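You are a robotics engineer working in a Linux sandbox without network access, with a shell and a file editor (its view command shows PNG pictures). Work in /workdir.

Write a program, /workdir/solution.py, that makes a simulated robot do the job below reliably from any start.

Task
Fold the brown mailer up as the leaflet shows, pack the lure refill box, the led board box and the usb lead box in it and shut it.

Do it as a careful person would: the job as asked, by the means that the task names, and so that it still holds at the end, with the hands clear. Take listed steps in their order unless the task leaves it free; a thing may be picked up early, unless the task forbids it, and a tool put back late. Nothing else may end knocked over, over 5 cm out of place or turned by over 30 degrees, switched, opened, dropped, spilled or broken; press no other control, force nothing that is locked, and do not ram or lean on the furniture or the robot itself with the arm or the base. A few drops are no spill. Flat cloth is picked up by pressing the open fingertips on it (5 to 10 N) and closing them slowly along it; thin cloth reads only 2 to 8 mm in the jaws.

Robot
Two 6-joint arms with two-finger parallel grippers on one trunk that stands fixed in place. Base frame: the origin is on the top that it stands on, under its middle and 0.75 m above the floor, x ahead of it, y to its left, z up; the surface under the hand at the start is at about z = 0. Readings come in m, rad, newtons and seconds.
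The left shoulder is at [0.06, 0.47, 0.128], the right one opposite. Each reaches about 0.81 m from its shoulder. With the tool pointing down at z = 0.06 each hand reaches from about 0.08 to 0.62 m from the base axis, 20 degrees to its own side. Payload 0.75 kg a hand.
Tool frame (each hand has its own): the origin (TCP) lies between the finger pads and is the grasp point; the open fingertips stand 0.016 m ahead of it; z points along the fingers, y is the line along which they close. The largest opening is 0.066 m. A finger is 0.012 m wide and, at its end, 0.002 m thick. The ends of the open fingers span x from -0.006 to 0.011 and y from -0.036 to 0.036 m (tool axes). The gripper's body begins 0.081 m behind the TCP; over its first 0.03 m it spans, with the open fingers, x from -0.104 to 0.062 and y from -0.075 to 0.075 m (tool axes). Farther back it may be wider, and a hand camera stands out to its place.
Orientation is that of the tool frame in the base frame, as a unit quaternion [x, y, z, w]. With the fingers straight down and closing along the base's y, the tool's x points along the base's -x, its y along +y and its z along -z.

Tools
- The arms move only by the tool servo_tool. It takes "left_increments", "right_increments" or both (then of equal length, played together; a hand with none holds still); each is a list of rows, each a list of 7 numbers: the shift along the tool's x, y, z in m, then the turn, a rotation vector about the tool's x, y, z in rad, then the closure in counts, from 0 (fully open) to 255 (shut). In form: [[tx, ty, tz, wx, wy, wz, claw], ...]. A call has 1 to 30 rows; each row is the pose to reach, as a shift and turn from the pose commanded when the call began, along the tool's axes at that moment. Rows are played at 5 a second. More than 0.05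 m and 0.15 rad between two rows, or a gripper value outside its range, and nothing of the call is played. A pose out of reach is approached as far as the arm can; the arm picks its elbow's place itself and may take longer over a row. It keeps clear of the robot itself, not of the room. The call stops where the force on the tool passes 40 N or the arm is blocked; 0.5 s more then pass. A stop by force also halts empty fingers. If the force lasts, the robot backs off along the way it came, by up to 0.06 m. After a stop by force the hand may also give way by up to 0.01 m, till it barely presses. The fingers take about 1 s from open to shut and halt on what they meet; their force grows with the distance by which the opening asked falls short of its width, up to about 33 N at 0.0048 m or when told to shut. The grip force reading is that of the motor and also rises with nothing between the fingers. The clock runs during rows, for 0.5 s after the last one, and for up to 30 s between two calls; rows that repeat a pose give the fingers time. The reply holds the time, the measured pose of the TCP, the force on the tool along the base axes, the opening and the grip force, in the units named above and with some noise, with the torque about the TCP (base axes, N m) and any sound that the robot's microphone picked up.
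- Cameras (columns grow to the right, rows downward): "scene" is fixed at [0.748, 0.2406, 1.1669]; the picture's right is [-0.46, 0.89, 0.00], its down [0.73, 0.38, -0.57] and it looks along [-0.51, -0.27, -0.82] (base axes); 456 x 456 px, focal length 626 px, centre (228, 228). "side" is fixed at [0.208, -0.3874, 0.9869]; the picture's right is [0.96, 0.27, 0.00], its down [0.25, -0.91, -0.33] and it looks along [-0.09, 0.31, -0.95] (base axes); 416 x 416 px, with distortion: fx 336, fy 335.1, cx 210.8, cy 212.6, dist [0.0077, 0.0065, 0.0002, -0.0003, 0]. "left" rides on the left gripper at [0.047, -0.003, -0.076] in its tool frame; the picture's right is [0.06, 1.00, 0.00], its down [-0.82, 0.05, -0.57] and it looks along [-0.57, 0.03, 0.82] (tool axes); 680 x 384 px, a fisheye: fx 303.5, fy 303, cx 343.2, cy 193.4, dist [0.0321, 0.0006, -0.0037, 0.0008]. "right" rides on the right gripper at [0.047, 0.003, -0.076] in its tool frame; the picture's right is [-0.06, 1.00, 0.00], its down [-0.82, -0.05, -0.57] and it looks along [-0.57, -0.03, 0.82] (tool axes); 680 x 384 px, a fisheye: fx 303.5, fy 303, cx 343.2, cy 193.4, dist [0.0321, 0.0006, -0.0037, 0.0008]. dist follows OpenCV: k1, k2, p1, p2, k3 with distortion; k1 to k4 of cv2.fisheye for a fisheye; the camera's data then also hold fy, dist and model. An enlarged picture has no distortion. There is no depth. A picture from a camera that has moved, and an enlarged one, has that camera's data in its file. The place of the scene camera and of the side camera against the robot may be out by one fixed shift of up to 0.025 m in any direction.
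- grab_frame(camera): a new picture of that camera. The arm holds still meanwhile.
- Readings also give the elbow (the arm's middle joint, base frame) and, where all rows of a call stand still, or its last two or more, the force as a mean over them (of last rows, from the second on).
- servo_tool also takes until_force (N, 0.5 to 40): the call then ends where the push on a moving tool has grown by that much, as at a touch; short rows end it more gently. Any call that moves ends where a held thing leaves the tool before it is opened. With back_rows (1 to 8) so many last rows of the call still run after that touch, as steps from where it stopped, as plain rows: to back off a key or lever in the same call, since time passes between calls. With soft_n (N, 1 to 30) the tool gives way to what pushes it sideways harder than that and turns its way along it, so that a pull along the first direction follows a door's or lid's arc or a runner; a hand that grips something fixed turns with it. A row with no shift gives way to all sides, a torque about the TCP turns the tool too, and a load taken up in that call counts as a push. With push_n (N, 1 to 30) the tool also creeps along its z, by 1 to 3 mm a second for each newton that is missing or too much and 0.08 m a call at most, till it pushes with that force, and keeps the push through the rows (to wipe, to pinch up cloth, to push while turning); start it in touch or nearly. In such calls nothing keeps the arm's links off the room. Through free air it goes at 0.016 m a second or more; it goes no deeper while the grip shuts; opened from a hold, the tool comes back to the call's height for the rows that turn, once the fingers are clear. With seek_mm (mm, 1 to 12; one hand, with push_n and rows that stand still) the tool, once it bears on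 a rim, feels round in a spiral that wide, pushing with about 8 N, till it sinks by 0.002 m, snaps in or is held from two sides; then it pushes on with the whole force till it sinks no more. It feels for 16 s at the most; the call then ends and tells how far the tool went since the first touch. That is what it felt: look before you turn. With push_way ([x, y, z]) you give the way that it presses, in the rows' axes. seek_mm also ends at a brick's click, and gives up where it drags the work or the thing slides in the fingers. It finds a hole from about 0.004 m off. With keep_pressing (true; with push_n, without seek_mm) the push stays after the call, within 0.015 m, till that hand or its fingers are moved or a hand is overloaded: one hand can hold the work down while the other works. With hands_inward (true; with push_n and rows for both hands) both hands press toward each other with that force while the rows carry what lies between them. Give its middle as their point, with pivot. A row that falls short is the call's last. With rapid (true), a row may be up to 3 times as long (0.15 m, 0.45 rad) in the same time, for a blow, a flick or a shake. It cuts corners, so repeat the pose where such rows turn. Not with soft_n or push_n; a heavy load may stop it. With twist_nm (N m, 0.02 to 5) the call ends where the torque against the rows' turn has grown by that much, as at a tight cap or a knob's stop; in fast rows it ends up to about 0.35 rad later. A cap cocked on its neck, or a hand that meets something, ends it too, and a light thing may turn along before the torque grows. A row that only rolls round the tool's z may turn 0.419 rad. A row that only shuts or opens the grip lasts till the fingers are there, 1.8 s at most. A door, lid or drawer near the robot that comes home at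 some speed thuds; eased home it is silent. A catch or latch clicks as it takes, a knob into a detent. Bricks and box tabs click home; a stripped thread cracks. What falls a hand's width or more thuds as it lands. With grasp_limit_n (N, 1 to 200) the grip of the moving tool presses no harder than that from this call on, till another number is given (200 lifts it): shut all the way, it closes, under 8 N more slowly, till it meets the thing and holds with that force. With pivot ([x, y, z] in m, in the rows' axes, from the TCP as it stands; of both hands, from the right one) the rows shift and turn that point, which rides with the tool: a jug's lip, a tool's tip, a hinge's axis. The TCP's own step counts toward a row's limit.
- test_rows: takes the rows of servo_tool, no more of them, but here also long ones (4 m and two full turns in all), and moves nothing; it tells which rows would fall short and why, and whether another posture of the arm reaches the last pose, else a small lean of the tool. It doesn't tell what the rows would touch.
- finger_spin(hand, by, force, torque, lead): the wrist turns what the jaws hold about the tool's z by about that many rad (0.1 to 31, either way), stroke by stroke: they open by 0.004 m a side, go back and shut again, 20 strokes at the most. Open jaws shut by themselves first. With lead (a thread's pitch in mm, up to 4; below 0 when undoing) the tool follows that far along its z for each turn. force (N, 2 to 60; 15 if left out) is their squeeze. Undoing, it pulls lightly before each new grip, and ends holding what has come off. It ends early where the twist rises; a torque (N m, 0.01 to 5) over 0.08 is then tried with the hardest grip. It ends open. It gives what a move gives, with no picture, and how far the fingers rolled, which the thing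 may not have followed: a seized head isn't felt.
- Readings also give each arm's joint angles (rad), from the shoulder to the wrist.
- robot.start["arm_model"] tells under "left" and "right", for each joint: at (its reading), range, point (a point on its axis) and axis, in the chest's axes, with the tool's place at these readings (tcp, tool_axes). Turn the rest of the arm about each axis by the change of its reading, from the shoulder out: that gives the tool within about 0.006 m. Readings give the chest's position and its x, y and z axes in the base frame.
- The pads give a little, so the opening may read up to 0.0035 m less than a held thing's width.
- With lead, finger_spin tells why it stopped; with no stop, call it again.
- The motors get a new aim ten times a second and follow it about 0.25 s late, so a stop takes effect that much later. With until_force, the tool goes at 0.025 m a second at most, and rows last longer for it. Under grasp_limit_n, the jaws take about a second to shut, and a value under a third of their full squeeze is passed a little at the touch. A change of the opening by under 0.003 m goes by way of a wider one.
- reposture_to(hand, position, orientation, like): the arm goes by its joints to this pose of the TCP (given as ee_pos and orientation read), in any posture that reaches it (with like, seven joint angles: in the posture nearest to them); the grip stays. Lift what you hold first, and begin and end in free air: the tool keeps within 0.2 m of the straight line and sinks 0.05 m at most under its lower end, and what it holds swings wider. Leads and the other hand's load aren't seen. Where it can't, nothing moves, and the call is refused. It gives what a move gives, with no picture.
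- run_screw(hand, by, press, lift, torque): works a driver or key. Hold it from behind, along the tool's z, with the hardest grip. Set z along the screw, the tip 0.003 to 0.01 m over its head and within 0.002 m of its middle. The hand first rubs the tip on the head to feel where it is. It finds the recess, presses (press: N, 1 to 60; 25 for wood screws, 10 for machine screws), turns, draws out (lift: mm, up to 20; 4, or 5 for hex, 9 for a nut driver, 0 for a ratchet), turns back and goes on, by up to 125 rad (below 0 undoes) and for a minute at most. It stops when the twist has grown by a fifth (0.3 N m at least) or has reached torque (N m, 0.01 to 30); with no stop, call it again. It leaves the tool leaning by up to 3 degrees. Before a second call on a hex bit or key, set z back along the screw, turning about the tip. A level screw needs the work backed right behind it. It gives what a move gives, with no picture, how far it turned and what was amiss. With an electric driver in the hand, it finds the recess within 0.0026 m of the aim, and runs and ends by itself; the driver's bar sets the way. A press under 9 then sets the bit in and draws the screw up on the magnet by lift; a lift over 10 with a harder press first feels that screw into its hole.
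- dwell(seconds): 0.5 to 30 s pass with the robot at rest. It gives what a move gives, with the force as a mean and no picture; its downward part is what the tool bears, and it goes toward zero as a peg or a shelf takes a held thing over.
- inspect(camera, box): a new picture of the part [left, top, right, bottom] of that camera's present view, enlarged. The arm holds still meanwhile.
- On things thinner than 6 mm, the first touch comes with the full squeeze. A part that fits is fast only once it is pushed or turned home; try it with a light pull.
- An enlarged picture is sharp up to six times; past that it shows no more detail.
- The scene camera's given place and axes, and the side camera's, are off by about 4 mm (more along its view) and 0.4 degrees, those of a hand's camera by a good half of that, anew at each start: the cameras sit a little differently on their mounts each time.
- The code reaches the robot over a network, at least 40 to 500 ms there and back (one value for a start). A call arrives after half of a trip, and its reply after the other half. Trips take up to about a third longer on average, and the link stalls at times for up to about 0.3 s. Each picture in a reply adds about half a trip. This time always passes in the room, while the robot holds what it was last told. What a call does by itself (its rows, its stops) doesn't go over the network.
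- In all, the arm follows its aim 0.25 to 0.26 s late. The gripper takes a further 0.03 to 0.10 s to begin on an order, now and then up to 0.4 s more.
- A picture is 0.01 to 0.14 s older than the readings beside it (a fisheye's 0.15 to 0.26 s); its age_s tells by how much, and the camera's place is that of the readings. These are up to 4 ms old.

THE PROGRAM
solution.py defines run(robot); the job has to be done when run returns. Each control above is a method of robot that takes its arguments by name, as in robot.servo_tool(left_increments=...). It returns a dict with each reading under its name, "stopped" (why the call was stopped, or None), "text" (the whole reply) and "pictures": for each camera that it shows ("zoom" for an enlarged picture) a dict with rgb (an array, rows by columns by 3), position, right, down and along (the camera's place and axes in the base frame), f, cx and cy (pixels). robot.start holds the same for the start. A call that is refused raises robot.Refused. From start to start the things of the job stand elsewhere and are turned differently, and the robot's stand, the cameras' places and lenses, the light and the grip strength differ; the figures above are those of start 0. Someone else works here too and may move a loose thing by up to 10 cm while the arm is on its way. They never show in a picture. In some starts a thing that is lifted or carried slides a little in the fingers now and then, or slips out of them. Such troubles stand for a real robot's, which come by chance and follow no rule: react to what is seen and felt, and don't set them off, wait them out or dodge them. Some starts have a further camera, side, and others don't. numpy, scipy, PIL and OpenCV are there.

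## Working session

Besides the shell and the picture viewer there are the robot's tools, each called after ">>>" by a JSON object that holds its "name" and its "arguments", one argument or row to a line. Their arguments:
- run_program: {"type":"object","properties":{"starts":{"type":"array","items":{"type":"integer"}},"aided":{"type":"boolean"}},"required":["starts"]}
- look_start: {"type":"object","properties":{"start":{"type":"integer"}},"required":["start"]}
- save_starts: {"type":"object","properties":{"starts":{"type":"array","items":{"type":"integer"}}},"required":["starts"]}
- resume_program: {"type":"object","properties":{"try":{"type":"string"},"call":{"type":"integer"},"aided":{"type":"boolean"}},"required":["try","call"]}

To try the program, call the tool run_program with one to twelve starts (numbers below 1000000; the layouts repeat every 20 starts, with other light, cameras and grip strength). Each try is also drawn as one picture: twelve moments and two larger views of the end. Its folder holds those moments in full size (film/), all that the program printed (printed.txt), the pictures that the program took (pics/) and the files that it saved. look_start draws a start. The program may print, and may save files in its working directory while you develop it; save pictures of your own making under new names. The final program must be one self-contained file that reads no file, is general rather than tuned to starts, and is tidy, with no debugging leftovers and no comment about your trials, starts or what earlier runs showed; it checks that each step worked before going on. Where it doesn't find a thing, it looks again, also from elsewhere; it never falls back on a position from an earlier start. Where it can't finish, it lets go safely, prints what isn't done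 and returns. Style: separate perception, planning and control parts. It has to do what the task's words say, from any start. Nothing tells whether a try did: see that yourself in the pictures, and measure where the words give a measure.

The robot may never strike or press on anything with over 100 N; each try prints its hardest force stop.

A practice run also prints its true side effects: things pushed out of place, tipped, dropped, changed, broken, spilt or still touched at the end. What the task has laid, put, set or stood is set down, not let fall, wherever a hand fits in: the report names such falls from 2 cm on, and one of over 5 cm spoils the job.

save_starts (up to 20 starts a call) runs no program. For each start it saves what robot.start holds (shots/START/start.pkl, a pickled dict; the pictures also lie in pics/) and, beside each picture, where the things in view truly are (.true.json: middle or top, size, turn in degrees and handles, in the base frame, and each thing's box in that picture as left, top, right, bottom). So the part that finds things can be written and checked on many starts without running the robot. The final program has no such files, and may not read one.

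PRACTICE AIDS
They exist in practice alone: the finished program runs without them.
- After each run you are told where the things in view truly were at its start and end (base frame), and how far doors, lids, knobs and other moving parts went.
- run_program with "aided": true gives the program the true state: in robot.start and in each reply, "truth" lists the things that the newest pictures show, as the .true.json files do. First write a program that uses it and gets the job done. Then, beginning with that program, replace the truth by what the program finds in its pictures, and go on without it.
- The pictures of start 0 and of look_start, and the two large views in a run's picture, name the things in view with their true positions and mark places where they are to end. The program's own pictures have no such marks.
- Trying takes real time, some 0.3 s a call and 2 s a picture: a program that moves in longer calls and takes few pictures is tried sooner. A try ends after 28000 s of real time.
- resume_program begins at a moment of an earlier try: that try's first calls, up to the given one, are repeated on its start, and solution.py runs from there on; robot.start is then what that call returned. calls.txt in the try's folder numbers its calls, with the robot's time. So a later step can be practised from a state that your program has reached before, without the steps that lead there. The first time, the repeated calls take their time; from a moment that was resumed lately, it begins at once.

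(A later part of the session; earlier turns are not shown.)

>>> {"name": "run_program", "arguments": {
  "starts": [21,26,27,29,30,32,33,34,35,37],
  "aided": true
}}

```text
start 21: the program ran to its end; ended at 964 s after 443 calls; force stops 1, the hardest at 40 N; side effects: none; picture: runs/057_start21/film.png
truly, at the start (base frame, m): brown mailer middle [0.091, -0.124, 0.002], turned 31.0 degrees; lure refill box middle [0.415, -0.066, 0.02], turned 2.0 degrees; brown mailer inside top [0.089, -0.12, 0.003], turned 31.0 degrees; led board box middle [0.407, 0.021, 0.02], turned 6.0 degrees; usb lead box middle [0.398, 0.109, 0.021], turned 9.0 degrees; spares board middle [0.407, 0.021, 0.006], turned 6.0 degrees; brown mailer right inner wall middle [0.259, -0.025, 0.002], turned to 0.0 degrees (shut 90.0, open 0.0); brown mailer right wall top middle [0.229, -0.042, 0.002], turned to 0.0 degrees (shut 90.0, open 0.0); brown mailer right outer wall middle [0.199, -0.06, 0.002], turned to -0.0 degrees (shut 90.0, open 0.0); brown mailer right back ear middle [0.146, 0.009, 0.002], turned to 0.0 degrees (shut 90.0, open 0.0); brown mailer right front ear middle [0.234, -0.14, 0.002], turned to -0.0 degrees (shut 90.0, open 0.0); brown mailer right lid wing middle [0.093, 0.08, 0.002], turned to 0.0 degrees (shut 90.0, open 0.0); brown mailer front wall middle [0.136, -0.199, 0.002], turned to 0.0 degrees (shut 90.0, open 0.0); brown mailer back wall middle [0.047, -0.048, 0.002], turned to -0.0 degrees (shut 90.0, open 0.0); brown mailer left front ear middle [0.036, -0.257, 0.002], turned to -0.0 degrees (shut 90.0, open 0.0); brown mailer lid middle [0.003, 0.026, 0.002], turned to -0.0 degrees (shut 90.0, open 0.0)
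truly, at the end (base frame, m): brown mailer middle [0.082, -0.17, 0.002], turned -46.0 degrees; lure refill box middle [0.084, -0.165, 0.011], turned 44.0 degrees; brown mailer inside top [0.085, -0.167, 0.003], turned -46.0 degrees; led board box middle [0.086, -0.167, 0.027], turned 44.0 degrees; usb lead box middle [0.087, -0.164, 0.044], turned 44.0 degrees; brown mailer right wall top middle [0.145, -0.234, 0.065], turned to 80.1 degrees (shut 90.0, open 0.0); brown mailer lid middle [0.082, -0.17, 0.062], turned to 91.2 degrees (shut 90.0, open 0.0); brown mailer right lid wing middle [0.14, -0.227, 0.039], turned to 92.1 degrees (shut 90.0, open 0.0); brown mailer right inner wall middle [0.143, -0.232, 0.035], turned to 99.2 degrees (shut 90.0, open 0.0); brown mailer right outer wall middle [0.148, -0.237, 0.033], turned to 89.6 degrees (shut 90.0, open 0.0); brown mailer front wall middle [0.041, -0.21, 0.033], turned to 89.1 degrees (shut 90.0, open 0.0); brown mailer tuck flap middle [0.044, -0.207, 0.032], turned to 88.3 degrees (shut 90.0, open 0.0); brown mailer right back ear middle [0.167, -0.213, 0.031], turned to 89.5 degrees (shut 90.0, open 0.0); brown mailer left wall top middle [0.019, -0.105, 0.065], turned to 80.3 degrees (shut 90.0, open 0.0); brown mailer back wall middle [0.122, -0.131, 0.033], turned to 91.2 degrees (shut 90.0, open 0.0); brown mailer left lid wing middle [0.027, -0.112, 0.039], turned to 94.9 degrees (shut 90.0, open 0.0)
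truly, parts that move: brown mailer right inner wall turns from 90 (shut) to 0 (open) degrees: 0 at the start, 0 to 100.6 on the way, 99.2 at the end; brown mailer right wall top turns from 90 (shut) to 0 (open) degrees: 0 at the start, -1.3 to 98.4 on the way, 80.1 at the end; brown mailer right outer wall turns from 90 (shut) to 0 (open) degrees: -0 at the start, -0.5 to 90.4 on the way, 89.6 at the end; brown mailer right back ear turns from 90 (shut) to 0 (open) degrees: 0 at the start, -39.9 to 163.7 on the way, 89.5 at the end; brown mailer right front ear turns from 90 (shut) to 0 (open) degrees: -0 at the start, -83.7 to 169.4 on the way, 89.5 at the end; brown mailer right lid wing turns from 90 (shut) to 0 (open) degrees: 0 at the start, -1.4 to 161.1 on the way, 92.1 at the end; brown mailer front wall turns from 90 (shut) to 0 (open) degrees: 0 at the start, 0 to 139.8 on the way, 89.1 at the end; brown mailer back wall turns from 90 (shut) to 0 (open) degrees: -0 at the start, -1.2 to 151 on the way, 91.2 at the end

start 26: the program ran to its end; ended at 503 s after 188 calls; force stops 2, the hardest at 40 N; side effects: mailer on the floor; picture: runs/057_start26/film.png
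truly, at the start (base frame, m): brown mailer middle [0.103, -0.186, 0.002], turned 52.0 degrees; lure refill box middle [0.114, 0.207, 0.02], turned -129.0 degrees; brown mailer inside top [0.099, -0.184, 0.003], turned 52.0 degrees; led board box middle [0.186, 0.156, 0.02], turned -126.0 degrees; usb lead box middle [0.257, 0.104, 0.021], turned -122.0 degrees; brown mailer right front ear middle [0.242, -0.149, 0.002], turned to -0.0 degrees (shut 90.0, open 0.0); spares board middle [0.186, 0.156, 0.006], turned -126.0 degrees; brown mailer right inner wall middle [0.222, -0.034, 0.002], turned to 0.0 degrees (shut 90.0, open 0.0); brown mailer front wall middle [0.172, -0.24, 0.002], turned to 0.0 degrees (shut 90.0, open 0.0); brown mailer right wall top middle [0.201, -0.061, 0.002], turned to 0.0 degrees (shut 90.0, open 0.0); brown mailer right outer wall middle [0.18, -0.088, 0.002], turned to -0.0 degrees (shut 90.0, open 0.0); brown mailer right back ear middle [0.105, -0.042, 0.002], turned to 0.0 degrees (shut 90.0, open 0.0); brown mailer left front ear middle [0.1, -0.33, 0.002], turned to -0.0 degrees (shut 90.0, open 0.0); brown mailer right lid wing middle [0.03, 0.004, 0.002], turned to 0.0 degrees (shut 90.0, open 0.0); brown mailer back wall middle [0.033, -0.132, 0.002], turned to -0.0 degrees (shut 90.0, open 0.0); brown mailer left outer wall middle [0.025, -0.285, 0.002], turned to -0.0 degrees (shut 90.0, open 0.0)
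truly, at the end (base frame, m): brown mailer middle [0.316, -0.389, -0.71], turned -135.0 degrees; lure refill box middle [0.114, 0.207, 0.02], turned -129.0 degrees; led board box middle [0.186, 0.156, 0.02], turned -126.0 degrees; usb lead box middle [0.257, 0.104, 0.021], turned -122.0 degrees; spares board middle [0.186, 0.156, 0.006], turned -126.0 degrees
truly, parts that move: brown mailer right front ear turns from 90 (shut) to 0 (open) degrees: -0 at the start, -5.7 to 0.3 on the way, -0.9 at the end; brown mailer right inner wall turns from 90 (shut) to 0 (open) degrees: 0 at the start, 0 to 1.1 on the way, 1.1 at the end; brown mailer front wall turns from 90 (shut) to 0 (open) degrees: 0 at the start, 0 to 136.9 on the way, 49.2 at the end; brown mailer right wall top turns from 90 (shut) to 0 (open) degrees: 0 at the start, 0 to 1.1 on the way, 0.9 at the end; brown mailer right outer wall turns from 90 (shut) to 0 (open) degrees: -0 at the start, -0.5 to 1.1 on the way, 0.2 at the end; brown mailer right back ear turns from 90 (shut) to 0 (open) degrees: 0 at the start, 0 to 0.7 on the way, 0.7 at the end; brown mailer left front ear turns from 90 (shut) to 0 (open) degrees: -0 at the start, -4.3 to -0 on the way, -0.8 at the end; brown mailer right lid wing turns from 90 (shut) to 0 (open) degrees: 0 at the start, 0 to 1.2 on the way, 1.1 at the end

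start 27: the program ran to its end; ended at 1051 s after 476 calls; force stops 1, the hardest at 40 N; side effects: none; picture: runs/057_start27/film.png
truly, at the start (base frame, m): brown mailer middle [0.073, -0.231, 0.002], turned 20.0 degrees; lure refill box middle [0.295, 0.182, 0.02], turned 127.0 degrees; brown mailer inside top [0.072, -0.227, 0.003], turned 20.0 degrees; led board box middle [0.228, 0.125, 0.02], turned 131.0 degrees; usb lead box middle [0.161, 0.068, 0.021], turned 134.0 degrees; spares board middle [0.228, 0.125, 0.006], turned 131.0 degrees; brown mailer right inner wall middle [0.255, -0.165, 0.002], turned to 0.0 degrees (shut 90.0, open 0.0); brown mailer right lid wing middle [0.112, -0.031, 0.002], turned to 0.0 degrees (shut 90.0, open 0.0); brown mailer right back ear middle [0.152, -0.11, 0.002], turned to 0.0 degrees (shut 90.0, open 0.0); brown mailer right wall top middle [0.223, -0.176, 0.002], turned to 0.0 degrees (shut 90.0, open 0.0); brown mailer right front ear middle [0.21, -0.273, 0.002], turned to -0.0 degrees (shut 90.0, open 0.0); brown mailer right outer wall middle [0.19, -0.188, 0.002], turned to -0.0 degrees (shut 90.0, open 0.0); brown mailer front wall middle [0.103, -0.313, 0.002], turned to 0.0 degrees (shut 90.0, open 0.0); brown mailer lid middle [0.014, -0.067, 0.002], turned to -0.0 degrees (shut 90.0, open 0.0); brown mailer back wall middle [0.043, -0.148, 0.002], turned to -0.0 degrees (shut 90.0, open 0.0); brown mailer tuck flap middle [-0.015, 0.011, 0.002], turned to -0.0 degrees (shut 90.0, open 0.0)
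truly, at the end (base frame, m): brown mailer middle [0.281, -0.027, 0.002], turned -137.0 degrees; lure refill box middle [0.286, -0.032, 0.011], turned -46.0 degrees; brown mailer inside top [0.284, -0.03, 0.003], turned -137.0 degrees; led board box middle [0.181, 0.075, 0.02], turned 148.0 degrees; usb lead box middle [0.172, 0.026, 0.021], turned 148.0 degrees; brown mailer right lid wing middle [0.248, -0.145, 0.12], turned to 0.8 degrees (shut 90.0, open 0.0); brown mailer tuck flap middle [0.329, -0.077, 0.202], turned to -0.0 degrees (shut 90.0, open 0.0); brown mailer right wall top middle [0.215, -0.088, 0.065], turned to 79.8 degrees (shut 90.0, open 0.0); brown mailer lid middle [0.325, -0.073, 0.119], turned to 0.3 degrees (shut 90.0, open 0.0); brown mailer right back ear middle [0.239, -0.113, 0.033], turned to 89.6 degrees (shut 90.0, open 0.0); brown mailer right outer wall middle [0.213, -0.091, 0.033], turned to 89.6 degrees (shut 90.0, open 0.0); brown mailer right inner wall middle [0.218, -0.086, 0.035], turned to 99.5 degrees (shut 90.0, open 0.0); brown mailer right front ear middle [0.194, -0.065, 0.032], turned to 89.5 degrees (shut 90.0, open 0.0); spares board middle [0.225, 0.123, 0.006], turned 130.0 degrees
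truly, parts that move: brown mailer right inner wall turns from 90 (shut) to 0 (open) degrees: 0 at the start, 0 to 108.9 on the way, 99.5 at the end; brown mailer right lid wing turns from 90 (shut) to 0 (open) degrees: 0 at the start, 0 to 4.6 on the way, 0.8 at the end; brown mailer right back ear turns from 90 (shut) to 0 (open) degrees: 0 at the start, -36.3 to 166.8 on the way, 89.6 at the end; brown mailer right wall top turns from 90 (shut) to 0 (open) degrees: 0 at the start, -1.1 to 99 on the way, 79.8 at the end; brown mailer right front ear turns from 90 (shut) to 0 (open) degrees: -0 at the start, -13.7 to 168.7 on the way, 89.5 at the end; brown mailer right outer wall turns from 90 (shut) to 0 (open) degrees: -0 at the start, -0.1 to 90.4 on the way, 89.6 at the end; brown mailer front wall turns from 90 (shut) to 0 (open) degrees: 0 at the start, 0 to 141.5 on the way, 89.6 at the end; brown mailer lid turns from 90 (shut) to 0 (open) degrees: -0 at the start, -0 to 9.4 on the way, 0.3 at the end

start 29: the program ran to its end; ended at 1265 s after 554 calls; force stops 7, the hardest at 53 N; side effects: none; picture: runs/057_start29/film.png
truly, at the start (base frame, m): brown mailer middle [0.167, 0.085, 0.002], turned -85.0 degrees; lure refill box middle [0.265, -0.399, 0.02], turned 10.0 degrees; brown mailer inside top [0.171, 0.085, 0.003], turned -85.0 degrees; led board box middle [0.244, -0.313, 0.02], turned 14.0 degrees; usb lead box middle [0.223, -0.228, 0.021], turned 17.0 degrees; spares board middle [0.244, -0.313, 0.006], turned 14.0 degrees; brown mailer left lid wing middle [0.333, 0.204, 0.002], turned to 0.0 degrees (shut 90.0, open 0.0); brown mailer left back ear middle [0.244, 0.207, 0.002], turned to 0.0 degrees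 (shut 90.0, open 0.0); brown mailer left inner wall middle [0.151, 0.278, 0.002], turned to 0.0 degrees (shut 90.0, open 0.0); brown mailer right inner wall middle [0.183, -0.109, 0.002], turned to 0.0 degrees (shut 90.0, open 0.0); brown mailer left wall top middle [0.154, 0.244, 0.002], turned to 0.0 degrees (shut 90.0, open 0.0); brown mailer left outer wall middle [0.157, 0.209, 0.002], turned to -0.0 degrees (shut 90.0, open 0.0); brown mailer right wall top middle [0.181, -0.075, 0.002], turned to 0.0 degrees (shut 90.0, open 0.0)
truly, at the end (base frame, m): brown mailer middle [0.316, 0.009, 0.002], turned 129.0 degrees; lure refill box middle [0.312, 0.005, 0.011], turned 40.0 degrees; brown mailer inside top [0.313, 0.006, 0.003], turned 129.0 degrees; led board box middle [0.312, 0.004, 0.027], turned 39.0 degrees; usb lead box middle [0.315, 0.006, 0.044], turned 38.0 degrees; spares board middle [0.244, -0.313, 0.006], turned 14.0 degrees; brown mailer right wall top middle [0.259, 0.079, 0.065], turned to 80.8 degrees (shut 90.0, open 0.0); brown mailer right front ear middle [0.284, 0.099, 0.032], turned to 89.5 degrees (shut 90.0, open 0.0); brown mailer right outer wall middle [0.257, 0.081, 0.033], turned to 89.6 degrees (shut 90.0, open 0.0); brown mailer right inner wall middle [0.262, 0.076, 0.035], turned to 98.5 degrees (shut 90.0, open 0.0); brown mailer right lid wing middle [0.265, 0.07, 0.039], turned to 94.7 degrees (shut 90.0, open 0.0)
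truly, parts that move: brown mailer left lid wing turns from 90 (shut) to 0 (open) degrees: 0 at the start, -1.7 to 161.8 on the way, 92.9 at the end; brown mailer left back ear turns from 90 (shut) to 0 (open) degrees: 0 at the start, -49.9 to 170.1 on the way, 89.5 at the end; brown mailer left inner wall turns from 90 (shut) to 0 (open) degrees: 0 at the start, -0.3 to 109.9 on the way, 97.6 at the end; brown mailer right inner wall turns from 90 (shut) to 0 (open) degrees: 0 at the start, 0 to 110.4 on the way, 98.5 at the end; brown mailer left wall top turns from 90 (shut) to 0 (open) degrees: 0 at the start, -0.4 to 98.9 on the way, 81.7 at the end; brown mailer left outer wall turns from 90 (shut) to 0 (open) degrees: -0 at the start, -0.1 to 90.5 on the way, 89.6 at the end; brown mailer right wall top turns from 90 (shut) to 0 (open) degrees: 0 at the start, -0.8 to 99.2 on the way, 80.8 at the end; brown mailer left front ear turns from 90 (shut) to 0 (open) degrees: -0 at the start, -11.4 to 169.7 on the way, 89.5 at the end

start 30: the program ran to its end; ended at 1240 s after 511 calls; force stops 2, the hardest at 49 N; side effects: none; picture: runs/057_start30/film.png
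truly, at the start (base frame, m): brown mailer middle [0.044, -0.201, 0.002], turned 79.0 degrees; lure refill box middle [0.188, 0.105, 0.02], turned 21.0 degrees; brown mailer inside top [0.04, -0.2, 0.003], turned 79.0 degrees; led board box middle [0.151, 0.185, 0.02], turned 25.0 degrees; usb lead box middle [0.114, 0.264, 0.021], turned 28.0 degrees; spares board middle [0.151, 0.185, 0.006], turned 25.0 degrees; brown mailer right front ear middle [0.152, -0.105, 0.002], turned to -0.0 degrees (shut 90.0, open 0.0); brown mailer front wall middle [0.13, -0.218, 0.002], turned to 0.0 degrees (shut 90.0, open 0.0); brown mailer right inner wall middle [0.082, -0.011, 0.002], turned to 0.0 degrees (shut 90.0, open 0.0); brown mailer right outer wall middle [0.069, -0.078, 0.002], turned to -0.0 degrees (shut 90.0, open 0.0); brown mailer right wall top middle [0.076, -0.044, 0.002], turned to 0.0 degrees (shut 90.0, open 0.0); brown mailer left front ear middle [0.107, -0.331, 0.002], turned to -0.0 degrees (shut 90.0, open 0.0); brown mailer left outer wall middle [0.02, -0.324, 0.002], turned to -0.0 degrees (shut 90.0, open 0.0); brown mailer right back ear middle [-0.018, -0.071, 0.002], turned to 0.0 degrees (shut 90.0, open 0.0); brown mailer back wall middle [-0.042, -0.184, 0.002], turned to -0.0 degrees (shut 90.0, open 0.0); brown mailer left wall top middle [0.013, -0.358, 0.002], turned to 0.0 degrees (shut 90.0, open 0.0)
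truly, at the end (base frame, m): brown mailer middle [0.189, -0.15, 0.002], turned -22.0 degrees; lure refill box middle [0.191, -0.147, 0.011], turned -110.0 degrees; brown mailer inside top [0.191, -0.146, 0.003], turned -22.0 degrees; led board box middle [0.191, -0.145, 0.027], turned 69.0 degrees; usb lead box middle [0.193, -0.146, 0.044], turned 69.0 degrees; brown mailer lid middle [0.19, -0.147, 0.062], turned to 93.2 degrees (shut 90.0, open 0.0); brown mailer front wall middle [0.168, -0.203, 0.033], turned to 89.0 degrees (shut 90.0, open 0.0); brown mailer tuck flap middle [0.17, -0.199, 0.032], turned to 86.1 degrees (shut 90.0, open 0.0); brown mailer left wall top middle [0.106, -0.116, 0.065], turned to 80.6 degrees (shut 90.0, open 0.0); brown mailer right wall top middle [0.273, -0.183, 0.065], turned to 81.7 degrees (shut 90.0, open 0.0); brown mailer left lid wing middle [0.117, -0.117, 0.039], turned to 95.5 degrees (shut 90.0, open 0.0); brown mailer right lid wing middle [0.264, -0.176, 0.039], turned to 97.3 degrees (shut 90.0, open 0.0); brown mailer left front ear middle [0.094, -0.146, 0.032], turned to 89.5 degrees (shut 90.0, open 0.0); brown mailer left inner wall middle [0.109, -0.118, 0.035], turned to 98.7 degrees (shut 90.0, open 0.0); brown mailer right inner wall middle [0.27, -0.182, 0.035], turned to 97.6 degrees (shut 90.0, open 0.0); brown mailer back wall middle [0.211, -0.097, 0.033], turned to 89.2 degrees (shut 90.0, open 0.0)
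truly, parts that move: brown mailer right front ear turns from 90 (shut) to 0 (open) degrees: -0 at the start, -23.2 to 172 on the way, 89.5 at the end; brown mailer front wall turns from 90 (shut) to 0 (open) degrees: 0 at the start, 0 to 144.8 on the way, 89 at the end; brown mailer right inner wall turns from 90 (shut) to 0 (open) degrees: 0 at the start, 0 to 103.4 on the way, 97.6 at the end; brown mailer right outer wall turns from 90 (shut) to 0 (open) degrees: -0 at the start, -0.2 to 90.5 on the way, 89.6 at the end; brown mailer right wall top turns from 90 (shut) to 0 (open) degrees: 0 at the start, -0.9 to 98.7 on the way, 81.7 at the end; brown mailer left front ear turns from 90 (shut) to 0 (open) degrees: -0 at the start, -23.2 to 169.5 on the way, 89.5 at the end; brown mailer left outer wall turns from 90 (shut) to 0 (open) degrees: -0 at the start, -0.1 to 90.4 on the way, 89.6 at the end; brown mailer right back ear turns from 90 (shut) to 0 (open) degrees: 0 at the start, -40.6 to 166.8 on the way, 89.5 at the end

start 32: the program ran to its end; ended at 1029 s after 464 calls; force stops 0; side effects: none; picture: runs/057_start32/film.png
truly, at the start (base frame, m): brown mailer middle [0.172, 0.097, 0.002], turned -118.0 degrees; lure refill box middle [0.183, -0.223, 0.02], turned 96.0 degrees; brown mailer inside top [0.176, 0.095, 0.003], turned -118.0 degrees; led board box middle [0.096, -0.238, 0.02], turned 100.0 degrees; usb lead box middle [0.009, -0.252, 0.021], turned 103.0 degrees; brown mailer left inner wall middle [0.265, 0.268, 0.002], turned to 0.0 degrees (shut 90.0, open 0.0); brown mailer left wall top middle [0.248, 0.238, 0.002], turned to 0.0 degrees (shut 90.0, open 0.0); brown mailer left outer wall middle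 [0.232, 0.207, 0.002], turned to -0.0 degrees (shut 90.0, open 0.0); brown mailer left back ear middle [0.303, 0.157, 0.002], turned to 0.0 degrees (shut 90.0, open 0.0); brown mailer left front ear middle [0.151, 0.24, 0.002], turned to -0.0 degrees (shut 90.0, open 0.0); spares board middle [0.096, -0.238, 0.006], turned 100.0 degrees; brown mailer left lid wing middle [0.376, 0.107, 0.002], turned to 0.0 degrees (shut 90.0, open 0.0); brown mailer right lid wing middle [0.276, -0.078, 0.002], turned to 0.0 degrees (shut 90.0, open 0.0)
truly, at the end (base frame, m): brown mailer middle [0.273, -0.008, 0.002], turned 131.0 degrees; lure refill box middle [0.267, -0.012, 0.011], turned 41.0 degrees; brown mailer inside top [0.27, -0.011, 0.003], turned 131.0 degrees; led board box middle [0.27, -0.012, 0.027], turned 41.0 degrees; usb lead box middle [0.27, -0.013, 0.044], turned 41.0 degrees; spares board middle [0.096, -0.238, 0.006], turned 100.0 degrees; brown mailer right wall top middle [0.214, 0.06, 0.065], turned to 80.6 degrees (shut 90.0, open 0.0); brown mailer right front ear middle [0.238, 0.081, 0.032], turned to 89.6 degrees (shut 90.0, open 0.0); brown mailer right outer wall middle [0.211, 0.063, 0.033], turned to 89.6 degrees (shut 90.0, open 0.0); brown mailer right inner wall middle [0.216, 0.057, 0.035], turned to 98.7 degrees (shut 90.0, open 0.0); brown mailer right lid wing middle [0.22, 0.052, 0.039], turned to 95.8 degrees (shut 90.0, open 0.0); brown mailer left wall top middle [0.332, -0.076, 0.065], turned to 80.6 degrees (shut 90.0, open 0.0)
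truly, parts that move: brown mailer left inner wall turns from 90 (shut) to 0 (open) degrees: 0 at the start, 0 to 109.3 on the way, 98.6 at the end; brown mailer left wall top turns from 90 (shut) to 0 (open) degrees: 0 at the start, -0.3 to 97.9 on the way, 80.6 at the end; brown mailer left outer wall turns from 90 (shut) to 0 (open) degrees: -0 at the start, -4.2 to 90.5 on the way, 89.6 at the end; brown mailer left back ear turns from 90 (shut) to 0 (open) degrees: 0 at the start, -50 to 172 on the way, 89.5 at the end; brown mailer left front ear turns from 90 (shut) to 0 (open) degrees: -0 at the start, -1.8 to 166.2 on the way, 89.5 at the end; brown mailer left lid wing turns from 90 (shut) to 0 (open) degrees: 0 at the start, 0 to 161.8 on the way, 95.2 at the end; brown mailer right lid wing turns from 90 (shut) to 0 (open) degrees: 0 at the start, 0 to 162.1 on the way, 95.8 at the end; brown mailer front wall turns from 90 (shut) to 0 (open) degrees: 0 at the start, 0 to 135.5 on the way, 89 at the end

start 33: the program ran to its end; ended at 492 s after 207 calls; force stops 2, the hardest at 45 N; side effects: none; picture: runs/057_start33/film.png
truly, at the start (base frame, m): brown mailer middle [0.075, -0.229, 0.002], turned 18.0 degrees; lure refill box middle [0.137, 0.162, 0.02], turned -113.0 degrees; brown mailer inside top [0.074, -0.226, 0.003], turned 18.0 degrees; led board box middle [0.22, 0.132, 0.02], turned -109.0 degrees; usb lead box middle [0.303, 0.103, 0.021], turned -106.0 degrees; spares board middle [0.22, 0.132, 0.006], turned -109.0 degrees; brown mailer right front ear middle [0.212, -0.276, 0.002], turned to -0.0 degrees (shut 90.0, open 0.0); brown mailer right inner wall middle [0.26, -0.169, 0.002], turned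 to 0.0 degrees (shut 90.0, open 0.0); brown mailer right wall top middle [0.227, -0.18, 0.002], turned to 0.0 degrees (shut 90.0, open 0.0); brown mailer right outer wall middle [0.194, -0.191, 0.002], turned to -0.0 degrees (shut 90.0, open 0.0); brown mailer right lid wing middle [0.121, -0.031, 0.002], turned to 0.0 degrees (shut 90.0, open 0.0); brown mailer right back ear middle [0.158, -0.111, 0.002], turned to 0.0 degrees (shut 90.0, open 0.0); brown mailer front wall middle [0.103, -0.313, 0.002], turned to 0.0 degrees (shut 90.0, open 0.0); brown mailer lid middle [0.021, -0.064, 0.002], turned to -0.0 degrees (shut 90.0, open 0.0); brown mailer tuck flap middle [-0.005, 0.015, 0.002], turned to -0.0 degrees (shut 90.0, open 0.0); brown mailer back wall middle [0.048, -0.146, 0.002], turned to -0.0 degrees (shut 90.0, open 0.0)
truly, at the end (base frame, m): brown mailer middle [0.525, -0.521, -0.679], turned -75.0 degrees; lure refill box middle [0.137, 0.162, 0.02], turned -113.0 degrees; brown mailer inside top [0.521, -0.522, -0.679], turned -75.0 degrees; led board box middle [0.22, 0.132, 0.02], turned -109.0 degrees; usb lead box middle [0.303, 0.103, 0.021], turned -106.0 degrees; spares board middle [0.22, 0.132, 0.006], turned -109.0 degrees
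truly, parts that move: brown mailer right front ear turns from 90 (shut) to 0 (open) degrees: -0 at the start, -4 to 0.2 on the way, -0.1 at the end; brown mailer right inner wall turns from 90 (shut) to 0 (open) degrees: 0 at the start, 0 to 1.2 on the way, 1 at the end; brown mailer right wall top turns from 90 (shut) to 0 (open) degrees: 0 at the start, -1.8 to 1.2 on the way, -1.8 at the end; brown mailer right outer wall turns from 90 (shut) to 0 (open) degrees: -0 at the start, -3 to 0.7 on the way, -3 at the end; brown mailer right lid wing turns from 90 (shut) to 0 (open) degrees: 0 at the start, 0 to 1 on the way, 1 at the end; brown mailer right back ear turns from 90 (shut) to 0 (open) degrees: 0 at the start, 0 to 1 on the way, 1 at the end; brown mailer front wall turns from 90 (shut) to 0 (open) degrees: 0 at the start, 0 to 128.5 on the way, 70 at the end; brown mailer lid turns from 90 (shut) to 0 (open) degrees: -0 at the start, -0 to 8.2 on the way, 0.1 at the end

start 34: the program ran to its end; ended at 97 s after 58 calls; force stops 2, the hardest at 40 N; side effects: mailer is still touched; picture: runs/057_start34/film.png
truly, at the start (base frame, m): brown mailer middle [0.223, 0.141, 0.002], turned -104.0 degrees; lure refill box middle [0.394, -0.308, 0.02], turned 24.0 degrees; brown mailer inside top [0.227, 0.14, 0.003], turned -104.0 degrees; led board box middle [0.354, -0.23, 0.02], turned 27.0 degrees; usb lead box middle [0.314, -0.152, 0.021], turned 31.0 degrees; spares board middle [0.354, -0.23, 0.006], turned 27.0 degrees; brown mailer lid middle [0.392, 0.099, 0.002], turned to -0.0 degrees (shut 90.0, open 0.0); brown mailer back wall middle [0.309, 0.12, 0.002], turned to -0.0 degrees (shut 90.0, open 0.0); brown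 mailer right lid wing middle [0.368, -0.003, 0.002], turned to 0.0 degrees (shut 90.0, open 0.0); brown mailer right back ear middle [0.28, 0.009, 0.002], turned to 0.0 degrees (shut 90.0, open 0.0); brown mailer tuck flap middle [0.473, 0.08, 0.002], turned to -0.0 degrees (shut 90.0, open 0.0); brown mailer right outer wall middle [0.193, 0.02, 0.002], turned to -0.0 degrees (shut 90.0, open 0.0); brown mailer left lid wing middle [0.418, 0.201, 0.002], turned to 0.0 degrees (shut 90.0, open 0.0); brown mailer left back ear middle [0.335, 0.232, 0.002], turned to 0.0 degrees (shut 90.0, open 0.0); brown mailer right wall top middle [0.185, -0.014, 0.002], turned to 0.0 degrees (shut 90.0, open 0.0); mailer leaflet middle [0.605, 0.056, 0.133], turned -92.0 degrees
truly, at the end (base frame, m): brown mailer middle [0.238, 0.126, 0.002], turned -99.0 degrees; lure refill box middle [0.394, -0.308, 0.02], turned 24.0 degrees; brown mailer inside top [0.242, 0.125, 0.003], turned -99.0 degrees; led board box middle [0.354, -0.23, 0.02], turned 27.0 degrees; usb lead box middle [0.314, -0.152, 0.021], turned 31.0 degrees; brown mailer front wall middle [0.17, 0.136, 0.03], turned to 65.9 degrees (shut 90.0, open 0.0); brown mailer right front ear middle [0.153, 0.022, 0.029], turned to 0.0 degrees (shut 90.0, open 0.0); brown mailer left front ear middle [0.187, 0.25, 0.029], turned to -0.0 degrees (shut 90.0, open 0.0); brown mailer right outer wall middle [0.22, 0.002, 0.002], turned to 0.1 degrees (shut 90.0, open 0.0); brown mailer left outer wall middle [0.257, 0.249, 0.002], turned to 0.0 degrees (shut 90.0, open 0.0); brown mailer back wall middle [0.325, 0.113, 0.002], turned to -0.0 degrees (shut 90.0, open 0.0); brown mailer right wall top middle [0.215, -0.032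, 0.002], turned to 0.0 degrees (shut 90.0, open 0.0); brown mailer left wall top middle [0.262, 0.284, 0.002], turned to 0.4 degrees (shut 90.0, open 0.0); brown mailer right back ear middle [0.307, -0.001, 0.002], turned to 0.8 degrees (shut 90.0, open 0.0); brown mailer left back ear middle [0.341, 0.227, 0.002], turned to 0.1 degrees (shut 90.0, open 0.0); brown mailer right inner wall middle [0.209, -0.066, 0.002], turned to -0.1 degrees (shut 90.0, open 0.0)
truly, parts that move: brown mailer lid turns from 90 (shut) to 0 (open) degrees: -0 at the start, -0 to 0.1 on the way, 0.1 at the end; brown mailer back wall turns from 90 (shut) to 0 (open) degrees: -0 at the start, -0.5 to 2.9 on the way, -0 at the end; brown mailer right lid wing turns from 90 (shut) to 0 (open) degrees: 0 at the start, 0 to 0 on the way, 0 at the end; brown mailer right back ear turns from 90 (shut) to 0 (open) degrees: 0 at the start, 0 to 1.1 on the way, 0.8 at the end; brown mailer tuck flap turns from 90 (shut) to 0 (open) degrees: -0 at the start, -0 to -0 on the way, -0 at the end; brown mailer right outer wall turns from 90 (shut) to 0 (open) degrees: -0 at the start, -0 to 0.7 on the way, 0.1 at the end; brown mailer left lid wing turns from 90 (shut) to 0 (open) degrees: 0 at the start, 0 to 0 on the way, 0 at the end; brown mailer left back ear turns from 90 (shut) to 0 (open) degrees: 0 at the start, 0 to 0.2 on the way, 0.1 at the end

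start 35: the program ran to its end; ended at 510 s after 274 calls; force stops 4, the hardest at 43 N; side effects: none; picture: runs/057_start35/film.png
truly, at the start (base frame, m): brown mailer middle [0.077, -0.215, 0.002], turned 10.0 degrees; lure refill box middle [0.349, 0.145, 0.02], turned -141.0 degrees; brown mailer inside top [0.076, -0.211, 0.003], turned 10.0 degrees; led board box middle [0.409, 0.08, 0.02], turned -137.0 degrees; usb lead box middle [0.468, 0.016, 0.021], turned -134.0 degrees; spares board middle [0.409, 0.08, 0.006], turned -137.0 degrees; brown mailer right lid wing middle [0.151, -0.024, 0.002], turned to 0.0 degrees (shut 90.0, open 0.0); brown mailer right back ear middle [0.175, -0.11, 0.002], turned to 0.0 degrees (shut 90.0, open 0.0); brown mailer right inner wall middle [0.268, -0.181, 0.002], turned to 0.0 degrees (shut 90.0, open 0.0); brown mailer right wall top middle [0.234, -0.187, 0.002], turned to 0.0 degrees (shut 90.0, open 0.0); brown mailer right front ear middle [0.205, -0.28, 0.002], turned to -0.0 degrees (shut 90.0, open 0.0); brown mailer right outer wall middle [0.2, -0.193, 0.002], turned to -0.0 degrees (shut 90.0, open 0.0); brown mailer lid middle [0.047, -0.043, 0.002], turned to -0.0 degrees (shut 90.0, open 0.0); brown mailer tuck flap middle [0.033, 0.039, 0.002], turned to -0.0 degrees (shut 90.0, open 0.0); brown mailer front wall middle [0.092, -0.301, 0.002], turned to 0.0 degrees (shut 90.0, open 0.0); brown mailer back wall middle [0.062, -0.128, 0.002], turned to -0.0 degrees (shut 90.0, open 0.0)
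truly, at the end (base frame, m): brown mailer middle [0.191, -0.054, 0.002], turned 99.0 degrees; lure refill box middle [0.349, 0.145, 0.02], turned -141.0 degrees; brown mailer inside top [0.187, -0.055, 0.003], turned 99.0 degrees; led board box middle [0.409, 0.08, 0.02], turned -137.0 degrees; usb lead box middle [0.468, 0.016, 0.021], turned -134.0 degrees; brown mailer left wall top middle [0.216, -0.212, 0.002], turned to -0.6 degrees (shut 90.0, open 0.0); brown mailer left outer wall middle [0.21, -0.177, 0.002], turned to 0.1 degrees (shut 90.0, open 0.0); brown mailer left front ear middle [0.243, -0.136, 0.037], turned to 92.4 degrees (shut 90.0, open 0.0); brown mailer right front ear middle [0.216, 0.036, 0.036], turned to 102.6 degrees (shut 90.0, open 0.0); brown mailer left inner wall middle [0.221, -0.246, 0.002], turned to 0.6 degrees (shut 90.0, open 0.0); brown mailer left back ear middle [0.164, -0.15, 0.038], turned to 88.5 degrees (shut 90.0, open 0.0); brown mailer right outer wall middle [0.171, 0.069, 0.002], turned to 0.1 degrees (shut 90.0, open 0.0); brown mailer right wall top middle [0.166, 0.104, 0.002], turned to -0.9 degrees (shut 90.0, open 0.0); brown mailer right back ear middle [0.136, 0.028, 0.038], turned to 90.0 degrees (shut 90.0, open 0.0); brown mailer front wall middle [0.253, -0.044, 0.032], turned to 76.9 degrees (shut 90.0, open 0.0); brown mailer right inner wall middle [0.16, 0.138, 0.002], turned to 1.0 degrees (shut 90.0, open 0.0)
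truly, parts that move: brown mailer right lid wing turns from 90 (shut) to 0 (open) degrees: 0 at the start, 0 to 0.9 on the way, 0.7 at the end; brown mailer right back ear turns from 90 (shut) to 0 (open) degrees: 0 at the start, -53.4 to 166.2 on the way, 90 at the end; brown mailer right inner wall turns from 90 (shut) to 0 (open) degrees: 0 at the start, 0 to 1.7 on the way, 1 at the end; brown mailer right wall top turns from 90 (shut) to 0 (open) degrees: 0 at the start, -1.2 to 1.1 on the way, -0.9 at the end; brown mailer right front ear turns from 90 (shut) to 0 (open) degrees: -0 at the start, -7.8 to 172 on the way, 102.6 at the end; brown mailer right outer wall turns from 90 (shut) to 0 (open) degrees: -0 at the start, -1.6 to 2 on the way, 0.1 at the end; brown mailer lid turns from 90 (shut) to 0 (open) degrees: -0 at the start, -0 to 8.3 on the way, 0.3 at the end; brown mailer tuck flap turns from 90 (shut) to 0 (open) degrees: -0 at the start, -0 to -0 on the way, 0 at the end

start 37: the program ran to its end; ended at 1063 s after 514 calls; force stops 4, the hardest at 48 N; side effects: none; picture: runs/057_start37/film.png
truly, at the start (base frame, m): brown mailer middle [0.159, 0.157, 0.002], turned -81.0 degrees; lure refill box middle [0.175, -0.261, 0.02], turned -74.0 degrees; brown mailer inside top [0.163, 0.158, 0.003], turned -81.0 degrees; led board box middle [0.258, -0.232, 0.02], turned -71.0 degrees; usb lead box middle [0.341, -0.202, 0.021], turned -67.0 degrees; brown mailer right lid wing middle [0.347, 0.079, 0.002], turned to 0.0 degrees (shut 90.0, open 0.0); brown mailer right back ear middle [0.262, 0.056, 0.002], turned to 0.0 degrees (shut 90.0, open 0.0); brown mailer lid middle [0.331, 0.183, 0.002], turned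 to -0.0 degrees (shut 90.0, open 0.0); spares board middle [0.258, -0.232, 0.006], turned -71.0 degrees; brown mailer tuck flap middle [0.413, 0.196, 0.002], turned to -0.0 degrees (shut 90.0, open 0.0); brown mailer back wall middle [0.246, 0.17, 0.002], turned to -0.0 degrees (shut 90.0, open 0.0); mailer leaflet middle [0.58, 0.014, 0.133], turned -86.0 degrees; brown mailer right outer wall middle [0.177, 0.033, 0.002], turned to -0.0 degrees (shut 90.0, open 0.0); brown mailer right wall top middle [0.183, -0.001, 0.002], turned to 0.0 degrees (shut 90.0, open 0.0); brown mailer right inner wall middle [0.188, -0.035, 0.002], turned to 0.0 degrees (shut 90.0, open 0.0); brown mailer left lid wing middle [0.316, 0.287, 0.002], turned to 0.0 degrees (shut 90.0, open 0.0)
truly, at the end (base frame, m): brown mailer middle [0.292, 0.041, 0.002], turned 125.0 degrees; lure refill box middle [0.285, 0.038, 0.011], turned -144.0 degrees; led board box middle [0.286, 0.036, 0.027], turned -145.0 degrees; usb lead box middle [0.286, 0.036, 0.044], turned 36.0 degrees; brown mailer right wall top middle [0.24, 0.114, 0.065], turned to 81.7 degrees (shut 90.0, open 0.0); spares board middle [0.258, -0.232, 0.006], turned -71.0 degrees; brown mailer right outer wall middle [0.238, 0.117, 0.033], turned to 89.6 degrees (shut 90.0, open 0.0); brown mailer right front ear middle [0.266, 0.132, 0.032], turned to 89.5 degrees (shut 90.0, open 0.0); brown mailer right inner wall middle [0.242, 0.111, 0.035], turned to 97.6 degrees (shut 90.0, open 0.0); brown mailer right lid wing middle [0.246, 0.103, 0.039], turned to 100.5 degrees (shut 90.0, open 0.0)
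truly, parts that move: brown mailer right lid wing turns from 90 (shut) to 0 (open) degrees: 0 at the start, 0 to 168.6 on the way, 100.5 at the end; brown mailer right back ear turns from 90 (shut) to 0 (open) degrees: 0 at the start, -40.8 to 171.5 on the way, 89.5 at the end; brown mailer lid turns from 90 (shut) to 0 (open) degrees: -0 at the start, -0.2 to 91.2 on the way, 91.2 at the end; brown mailer tuck flap turns from 90 (shut) to 0 (open) degrees: -0 at the start, -0.8 to 115.3 on the way, 88.4 at the end; brown mailer back wall turns from 90 (shut) to 0 (open) degrees: -0 at the start, -0.4 to 151.3 on the way, 91.2 at the end; brown mailer right outer wall turns from 90 (shut) to 0 (open) degrees: -0 at the start, -0.1 to 90.5 on the way, 89.6 at the end; brown mailer right wall top turns from 90 (shut) to 0 (open) degrees: 0 at the start, -1.2 to 93.4 on the way, 81.7 at the end; brown mailer right inner wall turns from 90 (shut) to 0 (open) degrees: 0 at the start, 0 to 107.1 on the way, 97.6 at the end
```

```bash
cd /workdir; for s in 21 26 27 29 30 32 33 34 35 37; do echo "-- $s $(grep -c '^ plan' runs/057_start$s/out.txt)"; grep -E "^Held|^Not done|^The mailer|Error" runs/057_start$s/out.txt | uniq | cut -c1-150; grep "^==" runs/057_start$s/out.txt | tail -1 | sed 's/.* call/call/' | cut -c1-220; done
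```

```text
-- 21 22
The mailer is folded up, packed and shut.
call 443 t=962 cpu=91 @15:30:44 | BW=91 FW=89 LBE=90? LFE=90? LIW=99? LLW=95? LOW=90? LWT=80 L=91 RBE=90 RFE=90 RIW=99 RLW=92 ROW=90 RWT=80 TF=88 | [82, -170, 2] -46 t0
-- 26 7
Held up: the mailer cannot be made out.
Not done: fold up the mailer's walls; pack the lure refill box; pack the led board box; pack the usb lead box; shut the mailer.
call 188 t=503 cpu=156 @15:15:54 | BW=38? FW=49? | [316, -389, -710] -135 t42
-- 27 40
Held up: the led board box cannot be packed.
Not done: pack the led board box; pack the usb lead box; shut the mailer.
call 476 t=1050 cpu=78 @15:30:42 | BW=86? FW=90 LBE=90? LFE=90 LIW=99 LOW=90 LWT=80 RBE=90 RFE=90 RIW=100 ROW=90 RWT=80 | [281, -27, 2] -137 t0
-- 29 30
Held up: the lure refill box cannot be packed.
The mailer is folded up, packed and shut.
call 554 t=1261 cpu=110 @15:37:14 | BW=91? FW=89? LBE=90? LFE=90? LIW=98? LLW=93? LOW=90? LWT=82? L=91? RBE=90? RFE=90 RIW=98 RLW=95 ROW=90 RWT=81 TF=88? | [316, 9, 2] 129 t0
-- 30 26
    if any(x.name==b.stuck for x in m): raise KeyError('dev: stuck')
KeyError: 'dev: stuck'
call 511 t=1239 cpu=99 @15:37:38 | BW=89 FW=89 LBE=90? LFE=90? LIW=99 LLW=96 LOW=90? LWT=81 L=93 RBE=90? RFE=90 RIW=98 RLW=97 ROW=90? RWT=82 TF=86 | [189, -150, 2] -22 t0
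-- 32 22
The mailer is folded up, packed and shut.
call 464 t=1024 cpu=100 @15:32:36 | BW=91? FW=89? LBE=90? LFE=90? LIW=99? LLW=95? LOW=90? LWT=81 L=91? RBE=90? RFE=90 RIW=99 RLW=96 ROW=90 RWT=81 TF=88? | [273, -8, 2] 131 t0
-- 33 7
Held up: the mailer cannot be made out.
Not done: fold up the mailer's walls; pack the lure refill box; pack the led board box; pack the usb lead box; shut the mailer.
call 207 t=492 cpu=162 @15:15:12 | BW=37? FW=70? ROW=-3? RWT=-2? | [525, -521, -679] -75 t168
-- 34 6
    raise ValueError('number sections must be larger than 0.') from None
ValueError: number sections must be larger than 0.
call 54 t=89 cpu=10 @15:02:37 | BW=3? FW=66 | [238, 126, 2] -99 t0
-- 35 18
    if any(x.name==b.stuck for x in m): raise KeyError('dev: stuck')
KeyError: 'dev: stuck'
call 274 t=510 cpu=57 @15:17:44 | BW=73? FW=77 LBE=88 LFE=92 RBE=90 RFE=103 | [191, -54, 2] 99 t0
-- 37 27
The mailer is folded up, packed and shut.
call 514 t=1061 cpu=109 @15:33:44 | BW=91? FW=89? LBE=90? LFE=90? LIW=99? LLW=98? LOW=90? LWT=80? L=91? RBE=90 RFE=90 RIW=98 RLW=100 ROW=90 RWT=82 TF=88? | [292, 41, 2] 125 t0
```

```bash
cd /workdir && ls && wc -l src/*.py && ls runs | tail -15
```

```text
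__pycache__
ctl.py
dev.py
ed.py
exp.py
harness.py
id1.py
lg
lib.py
mkdev.py
mock.py
my
o
ortho.py
pics
runs
shots
sm
solution.py
src
start0
t1.py
t2.py
t3.py
t4.py
t5.py
t6.py
t7.py
t8.py
t9.py
   123 src/a_geometry.py
   100 src/b_mailer.py
   178 src/c_robot.py
   541 src/d_vision.py
   201 src/e_planning.py
   676 src/e_strokes.py
    89 src/e_tslides.py
   213 src/e_umoves.py
   201 src/f_control.py
   280 src/g_bench.py
   299 src/h_job.py
  2901 total
056_start29
056_start33
056_start34
056_start35
056_start37
057_start21
057_start26
057_start27
057_start29
057_start30
057_start32
057_start33
057_start34
057_start35
057_start37
```

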